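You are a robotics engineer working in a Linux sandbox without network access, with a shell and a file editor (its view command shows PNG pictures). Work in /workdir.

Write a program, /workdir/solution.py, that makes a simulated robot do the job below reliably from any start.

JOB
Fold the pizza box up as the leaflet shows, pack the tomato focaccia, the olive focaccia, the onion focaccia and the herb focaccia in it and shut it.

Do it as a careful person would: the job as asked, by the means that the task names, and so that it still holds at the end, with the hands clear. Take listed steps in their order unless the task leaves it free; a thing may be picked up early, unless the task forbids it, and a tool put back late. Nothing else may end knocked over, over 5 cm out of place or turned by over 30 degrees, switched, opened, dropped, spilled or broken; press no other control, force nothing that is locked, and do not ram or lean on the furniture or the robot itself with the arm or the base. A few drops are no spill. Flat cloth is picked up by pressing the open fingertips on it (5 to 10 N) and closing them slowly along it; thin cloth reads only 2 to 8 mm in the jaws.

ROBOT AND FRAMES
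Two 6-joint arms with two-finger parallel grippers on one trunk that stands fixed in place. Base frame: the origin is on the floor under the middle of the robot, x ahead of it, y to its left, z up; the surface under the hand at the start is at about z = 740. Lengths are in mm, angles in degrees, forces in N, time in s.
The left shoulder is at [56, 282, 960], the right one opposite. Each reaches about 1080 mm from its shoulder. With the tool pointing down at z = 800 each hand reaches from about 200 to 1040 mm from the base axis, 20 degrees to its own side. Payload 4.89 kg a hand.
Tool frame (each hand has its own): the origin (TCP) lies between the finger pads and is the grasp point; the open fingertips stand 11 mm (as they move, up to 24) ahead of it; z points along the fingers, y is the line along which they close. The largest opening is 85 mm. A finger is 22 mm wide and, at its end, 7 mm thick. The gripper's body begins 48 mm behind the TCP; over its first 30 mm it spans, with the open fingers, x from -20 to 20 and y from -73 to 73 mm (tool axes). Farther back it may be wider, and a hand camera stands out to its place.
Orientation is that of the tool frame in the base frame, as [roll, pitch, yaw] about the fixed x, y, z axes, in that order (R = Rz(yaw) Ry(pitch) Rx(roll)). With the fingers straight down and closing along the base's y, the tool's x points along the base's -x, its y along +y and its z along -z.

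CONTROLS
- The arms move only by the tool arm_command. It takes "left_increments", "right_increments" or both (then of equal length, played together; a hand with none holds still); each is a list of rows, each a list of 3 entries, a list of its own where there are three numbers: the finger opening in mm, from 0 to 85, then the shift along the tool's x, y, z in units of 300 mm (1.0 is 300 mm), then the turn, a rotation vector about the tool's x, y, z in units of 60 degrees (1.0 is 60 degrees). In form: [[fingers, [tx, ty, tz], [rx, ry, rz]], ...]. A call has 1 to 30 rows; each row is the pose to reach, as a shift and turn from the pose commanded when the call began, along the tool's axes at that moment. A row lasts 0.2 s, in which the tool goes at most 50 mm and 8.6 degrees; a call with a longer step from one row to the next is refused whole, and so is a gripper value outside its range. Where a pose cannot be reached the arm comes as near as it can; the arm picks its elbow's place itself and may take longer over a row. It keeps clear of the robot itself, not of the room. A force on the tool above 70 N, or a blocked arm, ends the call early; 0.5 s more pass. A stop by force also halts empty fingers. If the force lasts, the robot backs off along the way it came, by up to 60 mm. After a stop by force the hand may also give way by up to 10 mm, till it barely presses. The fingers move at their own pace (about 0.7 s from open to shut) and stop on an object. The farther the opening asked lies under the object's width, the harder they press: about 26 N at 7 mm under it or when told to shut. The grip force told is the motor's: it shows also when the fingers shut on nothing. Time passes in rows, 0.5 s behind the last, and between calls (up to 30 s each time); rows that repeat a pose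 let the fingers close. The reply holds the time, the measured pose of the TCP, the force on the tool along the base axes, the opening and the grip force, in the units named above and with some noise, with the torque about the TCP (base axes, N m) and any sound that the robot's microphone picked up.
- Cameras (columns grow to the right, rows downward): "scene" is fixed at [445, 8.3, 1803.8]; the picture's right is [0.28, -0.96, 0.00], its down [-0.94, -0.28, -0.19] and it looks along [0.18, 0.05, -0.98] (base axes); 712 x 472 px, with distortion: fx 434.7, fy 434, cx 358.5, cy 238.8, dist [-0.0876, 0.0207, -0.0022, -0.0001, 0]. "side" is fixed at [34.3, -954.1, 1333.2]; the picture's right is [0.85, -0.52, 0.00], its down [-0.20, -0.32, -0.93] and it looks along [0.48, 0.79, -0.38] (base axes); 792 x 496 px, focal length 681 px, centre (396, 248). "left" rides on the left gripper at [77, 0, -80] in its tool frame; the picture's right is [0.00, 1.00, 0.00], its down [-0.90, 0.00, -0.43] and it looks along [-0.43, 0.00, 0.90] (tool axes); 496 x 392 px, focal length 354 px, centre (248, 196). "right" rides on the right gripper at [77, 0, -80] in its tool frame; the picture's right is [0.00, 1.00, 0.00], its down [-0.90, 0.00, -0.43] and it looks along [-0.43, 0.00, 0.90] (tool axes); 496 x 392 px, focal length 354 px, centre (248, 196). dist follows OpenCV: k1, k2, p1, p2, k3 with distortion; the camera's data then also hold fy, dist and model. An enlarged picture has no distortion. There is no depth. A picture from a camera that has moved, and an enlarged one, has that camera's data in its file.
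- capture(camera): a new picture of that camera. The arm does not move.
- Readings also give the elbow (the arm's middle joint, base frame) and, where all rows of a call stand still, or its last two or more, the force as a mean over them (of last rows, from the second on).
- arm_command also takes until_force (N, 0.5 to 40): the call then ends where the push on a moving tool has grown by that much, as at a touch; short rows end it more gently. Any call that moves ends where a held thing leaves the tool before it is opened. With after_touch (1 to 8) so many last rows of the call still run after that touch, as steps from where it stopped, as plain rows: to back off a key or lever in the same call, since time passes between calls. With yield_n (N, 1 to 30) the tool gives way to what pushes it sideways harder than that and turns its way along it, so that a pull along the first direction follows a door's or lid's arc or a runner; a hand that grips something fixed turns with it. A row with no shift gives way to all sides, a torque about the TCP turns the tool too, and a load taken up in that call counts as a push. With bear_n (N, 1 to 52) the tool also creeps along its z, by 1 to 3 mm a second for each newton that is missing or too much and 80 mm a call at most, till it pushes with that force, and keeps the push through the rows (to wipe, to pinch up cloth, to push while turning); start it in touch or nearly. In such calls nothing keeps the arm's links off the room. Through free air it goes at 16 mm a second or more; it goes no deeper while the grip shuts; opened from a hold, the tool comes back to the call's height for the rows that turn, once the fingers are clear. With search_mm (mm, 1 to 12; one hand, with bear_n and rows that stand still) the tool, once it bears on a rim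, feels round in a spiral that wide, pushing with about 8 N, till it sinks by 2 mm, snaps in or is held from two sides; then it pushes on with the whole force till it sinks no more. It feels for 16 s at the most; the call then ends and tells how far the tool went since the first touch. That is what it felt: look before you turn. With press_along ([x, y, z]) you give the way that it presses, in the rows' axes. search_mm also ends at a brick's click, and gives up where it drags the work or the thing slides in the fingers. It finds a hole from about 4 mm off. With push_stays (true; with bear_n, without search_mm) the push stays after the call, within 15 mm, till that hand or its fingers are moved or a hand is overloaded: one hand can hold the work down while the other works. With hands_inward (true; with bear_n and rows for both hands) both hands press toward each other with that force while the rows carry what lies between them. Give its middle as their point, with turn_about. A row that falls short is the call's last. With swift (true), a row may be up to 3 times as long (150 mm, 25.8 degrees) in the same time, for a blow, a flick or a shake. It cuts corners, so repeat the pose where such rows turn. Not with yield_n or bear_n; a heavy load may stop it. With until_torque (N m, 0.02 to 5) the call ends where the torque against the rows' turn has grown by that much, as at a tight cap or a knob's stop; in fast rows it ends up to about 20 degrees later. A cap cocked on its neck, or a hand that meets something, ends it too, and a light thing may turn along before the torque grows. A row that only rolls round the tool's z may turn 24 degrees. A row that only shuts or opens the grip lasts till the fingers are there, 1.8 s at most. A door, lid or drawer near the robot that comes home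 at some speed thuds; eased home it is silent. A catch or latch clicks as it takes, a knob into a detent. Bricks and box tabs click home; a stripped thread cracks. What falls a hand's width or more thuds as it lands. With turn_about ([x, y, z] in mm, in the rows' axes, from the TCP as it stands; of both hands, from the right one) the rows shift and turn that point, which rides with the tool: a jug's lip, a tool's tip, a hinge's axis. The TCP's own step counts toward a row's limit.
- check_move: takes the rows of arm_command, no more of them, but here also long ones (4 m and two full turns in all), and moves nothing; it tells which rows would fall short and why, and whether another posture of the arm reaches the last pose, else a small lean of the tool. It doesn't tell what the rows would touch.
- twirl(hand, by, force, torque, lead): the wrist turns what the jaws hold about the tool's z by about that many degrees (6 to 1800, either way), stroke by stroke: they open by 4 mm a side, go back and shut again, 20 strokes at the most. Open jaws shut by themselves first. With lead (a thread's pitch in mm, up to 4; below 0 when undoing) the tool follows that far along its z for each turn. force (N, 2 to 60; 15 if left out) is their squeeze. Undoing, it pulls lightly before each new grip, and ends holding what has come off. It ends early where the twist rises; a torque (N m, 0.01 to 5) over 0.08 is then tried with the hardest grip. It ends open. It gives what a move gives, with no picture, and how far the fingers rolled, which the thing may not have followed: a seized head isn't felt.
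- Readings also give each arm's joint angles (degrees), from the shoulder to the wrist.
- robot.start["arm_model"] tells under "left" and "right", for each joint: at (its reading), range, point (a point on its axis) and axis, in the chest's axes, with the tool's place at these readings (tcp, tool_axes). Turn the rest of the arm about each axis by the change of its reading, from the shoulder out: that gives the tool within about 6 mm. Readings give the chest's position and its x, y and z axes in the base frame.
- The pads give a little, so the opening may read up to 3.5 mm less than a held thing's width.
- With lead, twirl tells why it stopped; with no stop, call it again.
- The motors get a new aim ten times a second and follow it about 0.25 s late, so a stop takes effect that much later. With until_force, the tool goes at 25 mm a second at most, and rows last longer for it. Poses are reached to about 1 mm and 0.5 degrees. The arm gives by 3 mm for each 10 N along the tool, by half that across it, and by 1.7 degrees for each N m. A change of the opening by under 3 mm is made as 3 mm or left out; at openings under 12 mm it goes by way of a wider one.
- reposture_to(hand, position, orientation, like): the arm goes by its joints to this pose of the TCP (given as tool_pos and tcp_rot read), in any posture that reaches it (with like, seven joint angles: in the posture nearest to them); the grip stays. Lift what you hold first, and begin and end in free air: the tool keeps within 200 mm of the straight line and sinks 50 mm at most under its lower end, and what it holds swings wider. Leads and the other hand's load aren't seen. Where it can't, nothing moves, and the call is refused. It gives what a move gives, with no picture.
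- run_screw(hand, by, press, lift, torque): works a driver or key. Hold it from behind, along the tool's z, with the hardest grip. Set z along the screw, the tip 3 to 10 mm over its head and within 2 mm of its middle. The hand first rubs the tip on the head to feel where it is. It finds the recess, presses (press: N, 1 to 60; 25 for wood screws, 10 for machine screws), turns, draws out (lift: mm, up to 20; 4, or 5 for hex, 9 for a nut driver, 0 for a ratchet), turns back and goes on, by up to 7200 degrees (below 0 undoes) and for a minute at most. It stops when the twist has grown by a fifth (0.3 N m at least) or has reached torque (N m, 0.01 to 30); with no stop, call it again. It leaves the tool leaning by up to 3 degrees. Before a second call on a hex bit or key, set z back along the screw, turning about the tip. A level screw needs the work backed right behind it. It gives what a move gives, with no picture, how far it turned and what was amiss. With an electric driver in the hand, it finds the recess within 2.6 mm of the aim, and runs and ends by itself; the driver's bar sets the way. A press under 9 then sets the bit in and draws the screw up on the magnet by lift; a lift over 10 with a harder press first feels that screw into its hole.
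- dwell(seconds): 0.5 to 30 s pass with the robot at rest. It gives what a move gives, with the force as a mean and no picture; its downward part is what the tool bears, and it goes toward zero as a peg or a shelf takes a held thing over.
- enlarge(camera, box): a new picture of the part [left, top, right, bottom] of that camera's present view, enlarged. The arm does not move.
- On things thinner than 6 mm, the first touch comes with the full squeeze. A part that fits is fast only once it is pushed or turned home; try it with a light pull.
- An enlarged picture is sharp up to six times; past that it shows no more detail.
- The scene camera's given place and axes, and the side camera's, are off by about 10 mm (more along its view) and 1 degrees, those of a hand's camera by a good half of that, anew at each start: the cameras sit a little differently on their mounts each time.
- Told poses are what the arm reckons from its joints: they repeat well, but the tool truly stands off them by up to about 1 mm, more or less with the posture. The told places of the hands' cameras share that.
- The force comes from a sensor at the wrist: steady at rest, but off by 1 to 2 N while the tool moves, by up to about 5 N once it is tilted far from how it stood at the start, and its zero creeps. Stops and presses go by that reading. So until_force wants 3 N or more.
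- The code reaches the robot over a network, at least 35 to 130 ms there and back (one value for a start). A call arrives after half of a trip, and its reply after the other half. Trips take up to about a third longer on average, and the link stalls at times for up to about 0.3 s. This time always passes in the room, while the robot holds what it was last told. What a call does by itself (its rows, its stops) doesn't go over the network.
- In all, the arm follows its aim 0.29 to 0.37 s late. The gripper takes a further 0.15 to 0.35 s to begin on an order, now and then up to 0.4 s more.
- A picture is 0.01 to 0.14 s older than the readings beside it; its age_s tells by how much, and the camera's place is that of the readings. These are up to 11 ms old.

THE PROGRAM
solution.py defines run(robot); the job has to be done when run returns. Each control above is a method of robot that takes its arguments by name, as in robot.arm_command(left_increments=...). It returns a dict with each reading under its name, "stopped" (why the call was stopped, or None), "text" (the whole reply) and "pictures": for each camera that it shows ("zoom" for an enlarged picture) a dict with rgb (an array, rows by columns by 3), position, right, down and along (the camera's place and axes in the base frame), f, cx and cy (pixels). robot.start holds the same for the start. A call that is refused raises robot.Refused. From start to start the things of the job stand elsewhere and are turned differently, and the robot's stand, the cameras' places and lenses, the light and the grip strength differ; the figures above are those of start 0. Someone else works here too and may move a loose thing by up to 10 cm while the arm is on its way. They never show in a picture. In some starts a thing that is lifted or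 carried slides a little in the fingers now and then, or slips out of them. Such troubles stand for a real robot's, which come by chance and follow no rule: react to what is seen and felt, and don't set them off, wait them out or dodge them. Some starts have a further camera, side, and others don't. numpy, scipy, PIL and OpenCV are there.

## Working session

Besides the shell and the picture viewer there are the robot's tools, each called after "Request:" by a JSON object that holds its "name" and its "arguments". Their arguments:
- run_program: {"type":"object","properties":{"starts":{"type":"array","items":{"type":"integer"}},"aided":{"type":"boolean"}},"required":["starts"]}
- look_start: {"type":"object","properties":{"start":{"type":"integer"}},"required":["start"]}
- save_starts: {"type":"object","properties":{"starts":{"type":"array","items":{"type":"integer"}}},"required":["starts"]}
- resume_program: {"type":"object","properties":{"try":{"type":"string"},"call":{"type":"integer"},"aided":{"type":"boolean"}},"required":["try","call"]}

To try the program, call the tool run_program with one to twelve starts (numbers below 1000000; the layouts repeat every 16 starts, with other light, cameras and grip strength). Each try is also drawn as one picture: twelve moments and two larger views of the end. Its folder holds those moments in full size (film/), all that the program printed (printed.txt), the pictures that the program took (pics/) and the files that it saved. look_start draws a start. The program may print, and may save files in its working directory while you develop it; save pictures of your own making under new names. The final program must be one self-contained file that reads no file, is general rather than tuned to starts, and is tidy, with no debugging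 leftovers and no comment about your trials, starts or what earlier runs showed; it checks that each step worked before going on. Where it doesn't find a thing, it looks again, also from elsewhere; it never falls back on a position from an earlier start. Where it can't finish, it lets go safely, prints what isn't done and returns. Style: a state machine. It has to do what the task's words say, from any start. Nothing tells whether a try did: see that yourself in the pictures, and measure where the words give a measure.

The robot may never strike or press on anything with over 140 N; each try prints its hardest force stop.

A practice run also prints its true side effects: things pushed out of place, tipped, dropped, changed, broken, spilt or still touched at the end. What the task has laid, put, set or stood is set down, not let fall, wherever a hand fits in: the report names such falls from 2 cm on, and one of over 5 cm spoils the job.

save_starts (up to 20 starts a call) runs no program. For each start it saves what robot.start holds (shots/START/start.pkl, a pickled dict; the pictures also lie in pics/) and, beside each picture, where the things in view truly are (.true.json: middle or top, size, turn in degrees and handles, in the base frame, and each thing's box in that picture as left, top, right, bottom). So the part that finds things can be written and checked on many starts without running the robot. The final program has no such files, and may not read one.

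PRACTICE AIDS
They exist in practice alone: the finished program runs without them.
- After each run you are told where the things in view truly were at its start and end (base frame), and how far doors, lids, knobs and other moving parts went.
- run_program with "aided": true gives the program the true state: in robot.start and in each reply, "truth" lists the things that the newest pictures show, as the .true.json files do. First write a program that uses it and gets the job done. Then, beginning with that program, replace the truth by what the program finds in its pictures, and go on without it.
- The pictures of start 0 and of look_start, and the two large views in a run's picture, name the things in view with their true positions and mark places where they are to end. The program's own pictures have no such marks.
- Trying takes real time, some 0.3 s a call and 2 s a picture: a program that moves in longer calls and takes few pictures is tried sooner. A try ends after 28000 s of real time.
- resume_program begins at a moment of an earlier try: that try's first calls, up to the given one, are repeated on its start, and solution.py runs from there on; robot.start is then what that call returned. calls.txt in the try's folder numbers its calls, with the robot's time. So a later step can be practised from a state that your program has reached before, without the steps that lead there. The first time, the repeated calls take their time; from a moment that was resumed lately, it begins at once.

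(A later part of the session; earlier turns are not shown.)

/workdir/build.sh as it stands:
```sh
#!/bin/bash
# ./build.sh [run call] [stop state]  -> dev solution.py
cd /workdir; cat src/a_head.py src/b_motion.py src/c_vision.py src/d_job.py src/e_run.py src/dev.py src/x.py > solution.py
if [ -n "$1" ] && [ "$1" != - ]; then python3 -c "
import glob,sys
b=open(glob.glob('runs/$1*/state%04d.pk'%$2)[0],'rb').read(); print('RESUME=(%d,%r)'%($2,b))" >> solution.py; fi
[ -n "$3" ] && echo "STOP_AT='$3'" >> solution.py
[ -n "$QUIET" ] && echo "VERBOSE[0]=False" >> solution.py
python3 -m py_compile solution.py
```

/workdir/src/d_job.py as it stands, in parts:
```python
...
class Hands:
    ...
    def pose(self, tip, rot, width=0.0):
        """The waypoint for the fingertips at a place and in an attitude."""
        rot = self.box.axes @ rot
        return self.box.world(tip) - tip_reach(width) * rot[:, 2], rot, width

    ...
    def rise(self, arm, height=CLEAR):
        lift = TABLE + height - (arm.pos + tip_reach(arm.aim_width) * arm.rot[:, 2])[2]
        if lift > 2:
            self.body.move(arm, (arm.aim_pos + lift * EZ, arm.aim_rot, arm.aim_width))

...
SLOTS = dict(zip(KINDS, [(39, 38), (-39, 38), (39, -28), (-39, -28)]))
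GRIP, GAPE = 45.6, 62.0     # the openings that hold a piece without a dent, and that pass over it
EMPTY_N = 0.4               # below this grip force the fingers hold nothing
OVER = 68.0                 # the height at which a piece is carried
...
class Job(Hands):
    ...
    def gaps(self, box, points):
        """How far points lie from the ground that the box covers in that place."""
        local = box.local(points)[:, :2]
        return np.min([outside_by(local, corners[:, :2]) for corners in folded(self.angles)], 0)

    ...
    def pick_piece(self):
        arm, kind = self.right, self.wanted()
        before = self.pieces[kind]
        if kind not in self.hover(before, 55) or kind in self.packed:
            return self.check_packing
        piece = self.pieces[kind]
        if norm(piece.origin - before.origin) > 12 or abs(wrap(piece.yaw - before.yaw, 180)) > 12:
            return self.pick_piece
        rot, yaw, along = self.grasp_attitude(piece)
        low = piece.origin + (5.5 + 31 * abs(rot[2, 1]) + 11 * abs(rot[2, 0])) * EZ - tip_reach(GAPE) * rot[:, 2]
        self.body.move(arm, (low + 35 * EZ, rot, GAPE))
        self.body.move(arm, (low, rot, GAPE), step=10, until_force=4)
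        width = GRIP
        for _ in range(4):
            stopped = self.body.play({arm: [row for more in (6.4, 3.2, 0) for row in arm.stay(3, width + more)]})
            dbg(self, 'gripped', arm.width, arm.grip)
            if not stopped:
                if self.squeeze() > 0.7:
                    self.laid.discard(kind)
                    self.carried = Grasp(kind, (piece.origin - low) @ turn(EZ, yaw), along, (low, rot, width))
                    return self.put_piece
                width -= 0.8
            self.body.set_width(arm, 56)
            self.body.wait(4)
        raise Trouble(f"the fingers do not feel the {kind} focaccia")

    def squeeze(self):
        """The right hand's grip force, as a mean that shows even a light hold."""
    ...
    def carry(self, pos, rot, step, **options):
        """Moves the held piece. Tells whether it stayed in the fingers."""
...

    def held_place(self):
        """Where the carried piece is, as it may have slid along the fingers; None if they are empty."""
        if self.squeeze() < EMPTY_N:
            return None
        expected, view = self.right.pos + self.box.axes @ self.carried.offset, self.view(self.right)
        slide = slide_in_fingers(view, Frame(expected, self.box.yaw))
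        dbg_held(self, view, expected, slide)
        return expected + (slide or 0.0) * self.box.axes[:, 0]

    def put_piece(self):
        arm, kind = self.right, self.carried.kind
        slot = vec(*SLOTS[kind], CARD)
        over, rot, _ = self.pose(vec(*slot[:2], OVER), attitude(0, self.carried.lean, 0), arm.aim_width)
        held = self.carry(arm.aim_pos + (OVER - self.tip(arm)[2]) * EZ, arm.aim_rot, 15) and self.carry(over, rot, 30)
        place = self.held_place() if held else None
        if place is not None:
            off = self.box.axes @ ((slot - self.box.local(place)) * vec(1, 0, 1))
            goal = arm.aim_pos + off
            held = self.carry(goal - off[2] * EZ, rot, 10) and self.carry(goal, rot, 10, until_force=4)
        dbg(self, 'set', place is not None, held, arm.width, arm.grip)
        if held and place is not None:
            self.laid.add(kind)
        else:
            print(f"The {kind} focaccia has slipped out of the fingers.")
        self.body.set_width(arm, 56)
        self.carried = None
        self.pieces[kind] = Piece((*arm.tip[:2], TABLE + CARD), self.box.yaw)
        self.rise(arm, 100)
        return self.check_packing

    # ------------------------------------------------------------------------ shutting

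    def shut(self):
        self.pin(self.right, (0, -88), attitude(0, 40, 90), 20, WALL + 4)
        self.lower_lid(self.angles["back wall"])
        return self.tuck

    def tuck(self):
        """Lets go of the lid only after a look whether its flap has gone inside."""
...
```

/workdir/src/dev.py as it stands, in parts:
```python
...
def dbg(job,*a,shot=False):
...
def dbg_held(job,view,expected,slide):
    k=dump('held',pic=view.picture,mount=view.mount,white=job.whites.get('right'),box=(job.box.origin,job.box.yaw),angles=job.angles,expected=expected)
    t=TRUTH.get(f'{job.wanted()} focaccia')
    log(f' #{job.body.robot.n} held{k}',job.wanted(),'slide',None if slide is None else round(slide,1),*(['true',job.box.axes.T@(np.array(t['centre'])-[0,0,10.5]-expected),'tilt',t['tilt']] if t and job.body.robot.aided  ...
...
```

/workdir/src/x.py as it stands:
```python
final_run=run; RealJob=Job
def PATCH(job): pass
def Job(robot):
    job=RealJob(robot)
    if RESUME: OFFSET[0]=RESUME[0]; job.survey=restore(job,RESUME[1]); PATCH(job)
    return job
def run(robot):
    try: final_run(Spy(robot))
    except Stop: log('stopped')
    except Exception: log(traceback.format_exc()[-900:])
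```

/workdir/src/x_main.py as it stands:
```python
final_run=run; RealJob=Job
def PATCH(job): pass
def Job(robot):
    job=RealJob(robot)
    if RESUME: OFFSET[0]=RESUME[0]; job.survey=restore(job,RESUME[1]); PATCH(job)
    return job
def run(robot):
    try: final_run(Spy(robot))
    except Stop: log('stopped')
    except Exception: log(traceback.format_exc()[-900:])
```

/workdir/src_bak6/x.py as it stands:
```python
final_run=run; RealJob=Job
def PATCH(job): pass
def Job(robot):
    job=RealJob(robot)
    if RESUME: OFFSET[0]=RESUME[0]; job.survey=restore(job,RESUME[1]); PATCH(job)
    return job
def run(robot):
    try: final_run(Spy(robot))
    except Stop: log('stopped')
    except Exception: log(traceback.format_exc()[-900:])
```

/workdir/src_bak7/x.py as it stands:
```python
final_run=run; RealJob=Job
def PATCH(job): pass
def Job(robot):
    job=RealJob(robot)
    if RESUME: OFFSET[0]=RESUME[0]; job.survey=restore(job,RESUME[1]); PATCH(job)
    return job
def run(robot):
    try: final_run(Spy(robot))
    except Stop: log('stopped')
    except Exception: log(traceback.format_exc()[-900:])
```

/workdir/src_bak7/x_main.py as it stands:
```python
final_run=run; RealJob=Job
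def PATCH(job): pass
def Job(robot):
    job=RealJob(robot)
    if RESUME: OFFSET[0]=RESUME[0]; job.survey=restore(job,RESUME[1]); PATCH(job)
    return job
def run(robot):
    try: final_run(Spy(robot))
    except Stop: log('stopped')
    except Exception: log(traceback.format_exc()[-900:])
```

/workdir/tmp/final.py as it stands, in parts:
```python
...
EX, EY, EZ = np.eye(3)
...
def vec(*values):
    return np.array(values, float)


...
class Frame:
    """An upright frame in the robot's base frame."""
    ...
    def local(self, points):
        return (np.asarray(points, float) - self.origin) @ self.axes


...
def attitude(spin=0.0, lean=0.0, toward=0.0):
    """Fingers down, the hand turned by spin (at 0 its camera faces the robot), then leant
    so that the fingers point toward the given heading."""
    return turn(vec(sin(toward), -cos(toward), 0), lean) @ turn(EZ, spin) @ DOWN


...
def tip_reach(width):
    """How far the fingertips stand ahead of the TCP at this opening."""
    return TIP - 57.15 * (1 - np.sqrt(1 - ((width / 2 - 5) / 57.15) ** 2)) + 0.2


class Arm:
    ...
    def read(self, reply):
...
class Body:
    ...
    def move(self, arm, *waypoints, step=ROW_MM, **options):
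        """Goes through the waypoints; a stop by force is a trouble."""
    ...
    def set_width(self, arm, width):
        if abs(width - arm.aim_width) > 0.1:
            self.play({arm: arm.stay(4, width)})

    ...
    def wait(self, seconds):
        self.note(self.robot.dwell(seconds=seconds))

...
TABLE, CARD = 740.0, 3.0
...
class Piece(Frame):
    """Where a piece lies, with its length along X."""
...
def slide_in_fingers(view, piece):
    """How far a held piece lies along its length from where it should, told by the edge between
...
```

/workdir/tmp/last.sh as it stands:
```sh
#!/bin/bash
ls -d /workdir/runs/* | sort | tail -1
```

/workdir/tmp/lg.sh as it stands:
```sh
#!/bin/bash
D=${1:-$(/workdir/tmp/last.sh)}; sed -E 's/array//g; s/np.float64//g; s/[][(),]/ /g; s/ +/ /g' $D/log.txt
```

```bash
cd /workdir && python3 - <<'EOF'
p='src/d_job.py'; s=open(p).read()
def rep(a,b):
    global s
    assert s.count(a)==1,(a,s.count(a)); s=s.replace(a,b)
i=s.index('    def held_place(self):'); j=s.index('    # ------------------------------------------------------------------------ shutting')
s=s[:i]+'''    def held_place(self):
        """Where the carried piece is, as it may have slid along the fingers."""
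        expected, view = self.right.pos + self.box.axes @ self.carried.offset, self.view(self.right)
        slide = slide_in_fingers(view, Frame(expected, self.box.yaw))
        dbg_held(self, view, expected, slide)
        return expected + (slide or 0.0) * self.box.axes[:, 0]

    def bring(self, slot):
        """Carries the piece squarely over the front wall, clear of those that are packed, and lowers
        it into its slot. Tells whether it stayed in the fingers."""
        arm, tip = self.right, self.tip(self.right)
        legs = [(arm.aim_pos + (OVER - tip[2]) * EZ, arm.aim_rot, 15)]
        for y, step in [(-140, 30)] * bool(tip[1] < -100) + [(slot[1], 20)]:
            legs.append((*self.pose(vec(slot[0], y, OVER), attitude(0, self.carried.lean, 0), arm.aim_width)[:2], step))
        if not all(self.carry(*leg) for leg in legs) or self.squeeze() < EMPTY_N:
            return False
        off = self.box.axes @ ((slot - self.box.local(self.held_place())) * vec(1, 0, 1))
        goal, rot = arm.aim_pos + off, legs[-1][1]
        return self.carry(goal - off[2] * EZ, rot, 10) and self.carry(goal, rot, 10, until_force=4)

    def put_piece(self):
        arm, kind = self.right, self.carried.kind
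        if self.bring(vec(*SLOTS[kind], CARD)):
            self.laid.add(kind)
        else:
            print(f"The {kind} focaccia has slipped out of the fingers.")
        dbg(self, 'set', kind in self.laid, arm.width, arm.grip)
        self.body.set_width(arm, EASED)
        self.carried = None
        self.pieces[kind] = Piece((*arm.tip[:2], TABLE + CARD), self.box.yaw)
        self.rise(arm, 100)
        return self.check_packing

'''+s[j:]
rep("""        low = piece.origin + (5.5 + 31 * abs(rot[2, 1]) + 11 * abs(rot[2, 0])) * EZ - tip_reach(GAPE) * rot[:, 2]
        self.body.move(arm, (low + 35 * EZ, rot, GAPE))
        self.body.move(arm, (low, rot, GAPE), step=10, until_force=4)
""","""        gape = GAPE if self.gaps(self.box, piece.origin[None])[0] > 0 else EASED
        low = piece.origin + (5.5 + 31 * abs(rot[2, 1]) + 11 * abs(rot[2, 0])) * EZ - tip_reach(GAPE) * rot[:, 2]
        self.body.move(arm, *[(low + 35 * EZ, rot, gape)] * (1 if gape == GAPE else 4))
        self.body.move(arm, (low, rot, gape), step=10, until_force=4)
""")
rep("""            self.body.set_width(arm, 56)
            self.body.wait(4)""","""            self.body.set_width(arm, EASED)
            self.body.wait(4)""")
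rep("""GRIP, GAPE = 45.6, 62.0     # the openings that hold a piece without a dent, and that pass over it
""","""GRIP = 45.6                 # the opening that holds a piece without a dent
GAPE, EASED = 62.0, 56.0    # the openings that pass over a piece in the open, and among others in the box
""")
rep("""        self.body.move(arm, *[(low + 35 * EZ, rot, gape)] * (1 if gape == GAPE else 4))
""","""        self.body.set_width(arm, gape)
        self.body.move(arm, (low + 35 * EZ, rot, gape))
""")
open(p,'w').write(s)
EOF
python3 mkfinal.py tmp/final.py; QUIET=1 ./build.sh 062_start1686 202 check_packing
```

```text
unused defs set()
unused attrs set()
unused names set()
longest line 120 lines 1469
```

Request:
{"name": "resume_program", "arguments": {"try": "062_start1686", "call": 202, "aided": true}}

```text
start 1686: the program ran to its end; ended at 642 s after 88 calls; force stops 0; side effects: pizza carton is still touched; picture: runs/072_start1686/film.png
truly, at the start (base frame, mm): pizza box middle [627.0, 121.0, 741.0], turned -3.0 degrees; tomato focaccia middle [767.0, -153.0, 760.0], turned -168.0 degrees; pizza box inside top [627.0, 123.0, 743.0], turned -3.0 degrees; olive focaccia middle [787.0, -231.0, 760.0], turned -174.0 degrees; onion focaccia middle [792.0, -311.0, 760.0], turned -168.0 degrees; herb focaccia middle [812.0, -389.0, 760.0], turned -174.0 degrees; focaccia board middle [789.0, -271.0, 745.0], turned -171.0 degrees; pizza box back wall middle [633.0, 242.0, 741.0], turned to -0.0 degrees (shut 90.0, open 0.0); pizza box left back ear middle [518.0, 247.0, 741.0], turned to 0.0 degrees (shut 90.0, open 0.0); pizza box left side middle [512.0, 126.0, 741.0], turned to 0.0 degrees (shut 90.0, open 0.0); pizza box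 right back ear middle [748.0, 236.0, 741.0], turned to 0.0 degrees (shut 90.0, open 0.0); pizza box right side middle [743.0, 115.0, 741.0], turned to 0.0 degrees (shut 90.0, open 0.0); pizza box inner wall middle [619.0, -54.0, 741.0], turned to 0.0 degrees (shut 90.0, open 0.0); pizza box lid middle [638.0, 357.0, 741.0], turned to 0.0 degrees (shut 90.0, open 0.0); pizza box front wall middle [621.0, 0.0, 741.0], turned to -0.0 degrees (shut 90.0, open 0.0); pizza box left lid wing middle [533.0, 365.0, 741.0], turned to 0.0 degrees (shut 90.0, open 0.0)
truly, at the end (base frame, mm): pizza box middle [581.0, 92.0, 741.0], turned -3.0 degrees; tomato focaccia middle [767.0, -153.0, 760.0], turned -168.0 degrees; pizza box inside top [581.0, 94.0, 743.0], turned -3.0 degrees; olive focaccia middle [787.0, -231.0, 760.0], turned -174.0 degrees; onion focaccia middle [792.0, -311.0, 760.0], turned -168.0 degrees; herb focaccia middle [812.0, -389.0, 760.0], turned -174.0 degrees; pizza box right side middle [673.0, 87.0, 766.0], turned to 89.0 degrees (shut 90.0, open 0.0); pizza box right back ear middle [651.0, 182.0, 766.0], turned to 88.7 degrees (shut 90.0, open 0.0); pizza box back wall middle [587.0, 208.0, 756.0], turned to 36.4 degrees (shut 90.0, open 0.0); pizza box right front ear middle [639.0, -5.0, 766.0], turned to 89.6 degrees (shut 90.0, open 0.0); pizza box inner wall middle [576.0, 2.0, 766.0], turned to 92.7 degrees (shut 90.0, open 0.0); pizza box lid flap middle [596.0, 373.0, 896.0], turned to 61.2 degrees (shut 90.0, open 0.0); pizza box wall top middle [576.0, -1.0, 790.0], turned to 86.4 degrees (shut 90.0, open 0.0); pizza box front wall middle [576.0, -5.0, 766.0], turned to 89.4 degrees (shut 90.0, open 0.0); pizza box left back ear middle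 [521.0, 190.0, 766.0], turned to 87.7 degrees (shut 90.0, open 0.0); pizza box left side middle [489.0, 97.0, 766.0], turned to 89.0 degrees (shut 90.0, open 0.0)
truly, parts that move: pizza box back wall turns from 90 (shut) to 0 (open) degrees: -0 at the start, -0.2 to 90.3 on the way, 36.4 at the end; pizza box left back ear turns from 90 (shut) to 0 (open) degrees: 0 at the start, -10.3 to 148.2 on the way, 87.7 at the end; pizza box left side turns from 90 (shut) to 0 (open) degrees: 0 at the start, -0.1 to 139.5 on the way, 89 at the end; pizza box right back ear turns from 90 (shut) to 0 (open) degrees: 0 at the start, -9.7 to 149.8 on the way, 88.7 at the end; pizza box right side turns from 90 (shut) to 0 (open) degrees: 0 at the start, 0 to 139.2 on the way, 89 at the end; pizza box inner wall turns from 90 (shut) to 0 (open) degrees: 0 at the start, 0 to 121.6 on the way, 92.7 at the end; pizza box lid turns from 90 (shut) to 0 (open) degrees: 0 at the start, -1.7 to 3.8 on the way, -0.7 at the end; pizza box front wall turns from 90 (shut) to 0 (open) degrees: -0 at the start, -0 to 92.1 on the way, 89.4 at the end
```

```bash
cd /workdir && tmp/lg.sh | head -30 | cut -c1-130
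```

```text
== shift_box @202 t=454
 #5 see0 205 0.94 moved 0. 0.6 0.0 err 1.3 -0.2 0.4 | nB=88 fB=89 nS=89 fS=89 WT=86 IW=93 FW=89 nF=90 fF=90
 #6 goal 576.4 90. 740. -21.9 -5.8 0. -3.6 | |
 #10 moved? 0.6 0.5 8. 64. 0. | | L 0.3 220.2 12.4 F 0. 0. 0. 
== shift_box @214 t=473
 #16 see1 290 0.88 moved 2.3 -0.1 0.9 err 0.7 -1.2 0.4 | 
 #17 goal 579.9 90. 740. 1.1 0.2 0. -2.6 | |
== fold_lid_edges @219 t=479
 #25 see2 207 0.96 moved 1.2 1.8 0.1 err 2. 0.5 0.5 nW=5 0 fW=1 0 FL=-0 0 | 
 #30 pried True | nW=42 | L -126.2 212.4 22.2 F -13.3 3.8 3.1 
 #33 over 156 | nW=156 | L -51.5 267.1 19.4 F -1.3 0.8 2.6 
== fold_lid_edges @236 t=524
 #38 see3 209 0.98 moved 2.7 0.3 -0.1 err 2.7 -0.2 0.4 nW=92 92 fW=1 0 FL=-2 0 | nW=92
 #43 pried True | fW=40 | L 127.4 212.7 25.8 F 15. 0.1 4.2 
 #47 over 156 | fW=156 | L 50.8 267. 19.2 F -0.7 0.7 3.8 
== fold_lid_edges @250 t=558
 #52 see4 202 0.97 moved -0.5 0.4 0.1 err 2.2 0.2 0.5 nW=93 92 fW=93 93 FL=-1 0 | fW=93
 #58 pried True | FL=42 | L 0.4 360.8 26.1 F 0.5 15.2 8.2 
 #62 over 98 | FL=105 | L 0.1 330.5 30.7 F -0.2 2.5 -0.1 
== fold_lid_edges @265 t=592
 #67 see5 172 0.97 moved 0.4 -0.4 0.0 err 2.5 -0.2 0.5 nW=93 92 fW=94 93 FL=59 61 | FL=61
== fold_back @269 t=597
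 #76 see6 157 0.88 moved -1.2 -0. -0.1 err 1.3 0.9 0.3 BW=0 0 | 
 #80 gripped 3.0 35.1 | nW=90 | L -87.3 262. 15. F -1.6 -0.7 0.7 
 #82 held | BW=90 LID=4 |
== fold_back @287 t=639
 #88 see7 154 0.73 moved 1.4 2.1 -0.1 err 1.8 1.9 0.2 BW=36 36 | BW=36 LID=-1
== check_packing @290 t=642
stopped
```

```bash
cd /workdir; cp src/x_main.py src/x.py; cat >> src/x.py <<'EOF'
TROUBLES=2
EOF
QUIET=1 ./build.sh 062_start1635 277 shut
```

```text
(no output)
```

Request:
{"name": "resume_program", "arguments": {"try": "062_start1635", "call": 277, "aided": true}}

```text
start 1635: the program ran to its end; ended at 776 s after 130 calls; force stops 0; side effects: none; picture: runs/073_start1635/film.png
truly, at the start (base frame, mm): pizza box middle [750.0, 148.0, 741.0], turned 5.0 degrees; tomato focaccia middle [744.0, -224.0, 760.0], turned -89.0 degrees; pizza box inside top [750.0, 150.0, 743.0], turned 5.0 degrees; olive focaccia middle [824.0, -218.0, 760.0], turned -95.0 degrees; onion focaccia middle [904.0, -229.0, 760.0], turned -89.0 degrees; herb focaccia middle [984.0, -223.0, 760.0], turned -95.0 degrees; pizza box left side middle [635.0, 138.0, 741.0], turned to 0.0 degrees (shut 90.0, open 0.0); pizza box left front ear middle [647.0, 16.0, 741.0], turned to -0.0 degrees (shut 90.0, open 0.0); pizza box left back ear middle [624.0, 257.0, 741.0], turned to 0.0 degrees (shut 90.0, open 0.0); focaccia board middle [864.0, -224.0, 745.0], turned -92.0 degrees; pizza box front wall middle [761.0, 28.0, 741.0], turned to -0.0 degrees (shut 90.0, open 0.0); pizza box wall top middle [764.0, 1.0, 741.0], turned to -0.0 degrees (shut 90.0, open 0.0); pizza box back wall middle [739.0, 269.0, 741.0], turned to -0.0 degrees (shut 90.0, open 0.0); pizza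 box inner wall middle [766.0, -26.0, 741.0], turned to 0.0 degrees (shut 90.0, open 0.0); pizza box left lid wing middle [623.0, 377.0, 741.0], turned to 0.0 degrees (shut 90.0, open 0.0); pizza box right side middle [865.0, 159.0, 741.0], turned to 0.0 degrees (shut 90.0, open 0.0)
truly, at the end (base frame, mm): pizza box middle [701.0, 109.0, 741.0], turned 0.0 degrees; tomato focaccia middle [742.0, 146.0, 753.0], turned 179.0 degrees; pizza box inside top [701.0, 111.0, 743.0], turned 0.0 degrees; olive focaccia middle [664.0, 146.0, 753.0], turned 179.0 degrees; onion focaccia middle [742.0, 80.0, 753.0], turned 179.0 degrees; herb focaccia middle [666.0, 81.0, 753.0], turned 179.0 degrees; pizza box wall top middle [701.0, 16.0, 790.0], turned to 87.7 degrees (shut 90.0, open 0.0); pizza box lid flap middle [702.0, 393.0, 894.0], turned to 59.9 degrees (shut 90.0, open 0.0); pizza box inner wall middle [701.0, 20.0, 766.0], turned to 91.5 degrees (shut 90.0, open 0.0); pizza box front wall middle [701.0, 13.0, 766.0], turned to 89.4 degrees (shut 90.0, open 0.0); pizza box left side middle [609.0, 110.0, 766.0], turned to 89.1 degrees (shut 90.0, open 0.0); pizza box right side middle [793.0, 109.0, 766.0], turned to 89.1 degrees (shut 90.0, open 0.0); pizza box lid middle [702.0, 320.0, 822.0], turned to -0.9 degrees (shut 90.0, open 0.0); pizza box right lid wing middle [788.0, 312.0, 839.0], turned to 93.6 degrees (shut 90.0, open 0.0); pizza box left lid wing middle [615.0, 312.0, 839.0], turned to 89.6 degrees (shut 90.0, open 0.0); pizza box left back ear middle [637.0, 204.0, 766.0], turned to 88.3 degrees (shut 90.0, open 0.0)
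truly, parts that move: pizza box left side turns from 90 (shut) to 0 (open) degrees: 0 at the start, 0 to 89.1 on the way, 89.1 at the end; pizza box left front ear turns from 90 (shut) to 0 (open) degrees: -0 at the start, -0 to 89.6 on the way, 89.6 at the end; pizza box left back ear turns from 90 (shut) to 0 (open) degrees: 0 at the start, 0 to 88.3 on the way, 88.3 at the end; pizza box front wall turns from 90 (shut) to 0 (open) degrees: -0 at the start, -0 to 89.4 on the way, 89.4 at the end; pizza box wall top turns from 90 (shut) to 0 (open) degrees: -0 at the start, -0 to 87.7 on the way, 87.7 at the end; pizza box back wall turns from 90 (shut) to 0 (open) degrees: -0 at the start, -0 to 35.8 on the way, 35.8 at the end; pizza box inner wall turns from 90 (shut) to 0 (open) degrees: 0 at the start, 0 to 91.5 on the way, 91.5 at the end; pizza box left lid wing turns from 90 (shut) to 0 (open) degrees: 0 at the start, 0 to 89.6 on the way, 89.6 at the end
```

```bash
cd /workdir && tmp/lg.sh | head -24 | cut -c1-130
```

```text
== put_piece @277 t=593
 #9 feel 0.9 | FL=60 fW=94 nW=90 FW=89 WT=88 IW=92 BW=36 fS=89 nS=89 fB=88 nB=88 | R 39.3 37.4 68. F 1. 0.3 0.3 
 #11 held0 tomato slide 3.0 true 4.9 -1.1 0.5 tilt 0
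 #13 set True 46.4 1.4 | | R 36.3 37.5 5.6 F 1.3 0.7 1.9 
== check_packing @292 t=617
 #19 see1 167 0.93 moved 0.1 -0.9 -0.0 err -0.3 0.2 -0.6 | 
 #19 pcs2 tomato~ 745.2 147.8 741.5 2 err 3.2 1.8 -1. 3 tilt 0 ;
== find_piece @296 t=622
 #22 pcs3 tomato 738.8 146.6 741.5 179 err -3.2 0.6 -1. 0 tilt 0 ;
== find_piece @299 t=627
 #25 pcs4 onion 903.1 -230.1 750. 91 err -0.9 -1.1 0.5 0 tilt 0 ; olive 823.4 -219.7 750. 85 err -0.6 -1.7 0.5 0 tilt 0 ;
== pick_piece @302 t=631
 #28 pcs5 onion 902.8 -230.2 750. 91 err -1.2 -1.2 0.5 0 tilt 0 ; olive 823.1 -220.1 750. 85 err -0.9 -2.1 0.5 0 tilt 0 ;
 #31 gripped 46.0 0.8 | | R 126.2 -327.8 11.9 F 1.1 0.2 1.1 
 #37 feel 1.1 | | R 126.2 -327.8 11.9 F 0.6 0.6 1.5 
== put_piece @314 t=646
 #46 feel 1.0 | | R -39.4 37.4 67.6 F 0.5 0.1 -0.2 
 #48 held6 olive slide 1.5 true 3.4 -0.9 -0.1 tilt 0
 #50 set True 46.0 0.6 | | R -40.5 37.4 5.2 F 0.6 0.5 -0.1 
== check_packing @329 t=669
 #56 see7 173 0.96 moved 0.1 0.4 0.1 err -0.2 0.6 -0.5 | 
 #56 pcs8 tomato 741. 144.8 741.5 179 err -1. -1.2 -1. 0 tilt 0 ; olive 663.3 144.5 741.5 179 err -0.7 -1.5 -1. 0 tilt 0 ;
== find_piece @333 t=674
 #59 pcs9 onion 903.2 -230. 750. 91 err -0.8 -1. 0.5 0 tilt 0 ; herb 982.9 -224.8 750. 85 err -1.1 -1.8 0.5 0 tilt 0 ;
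```

```bash
cd /workdir && cp src/x_main.py src/x.py && rm -rf src_bak8 && cp -r src src_bak8 && QUIET=1 ./build.sh
```

```text
(no output)
```

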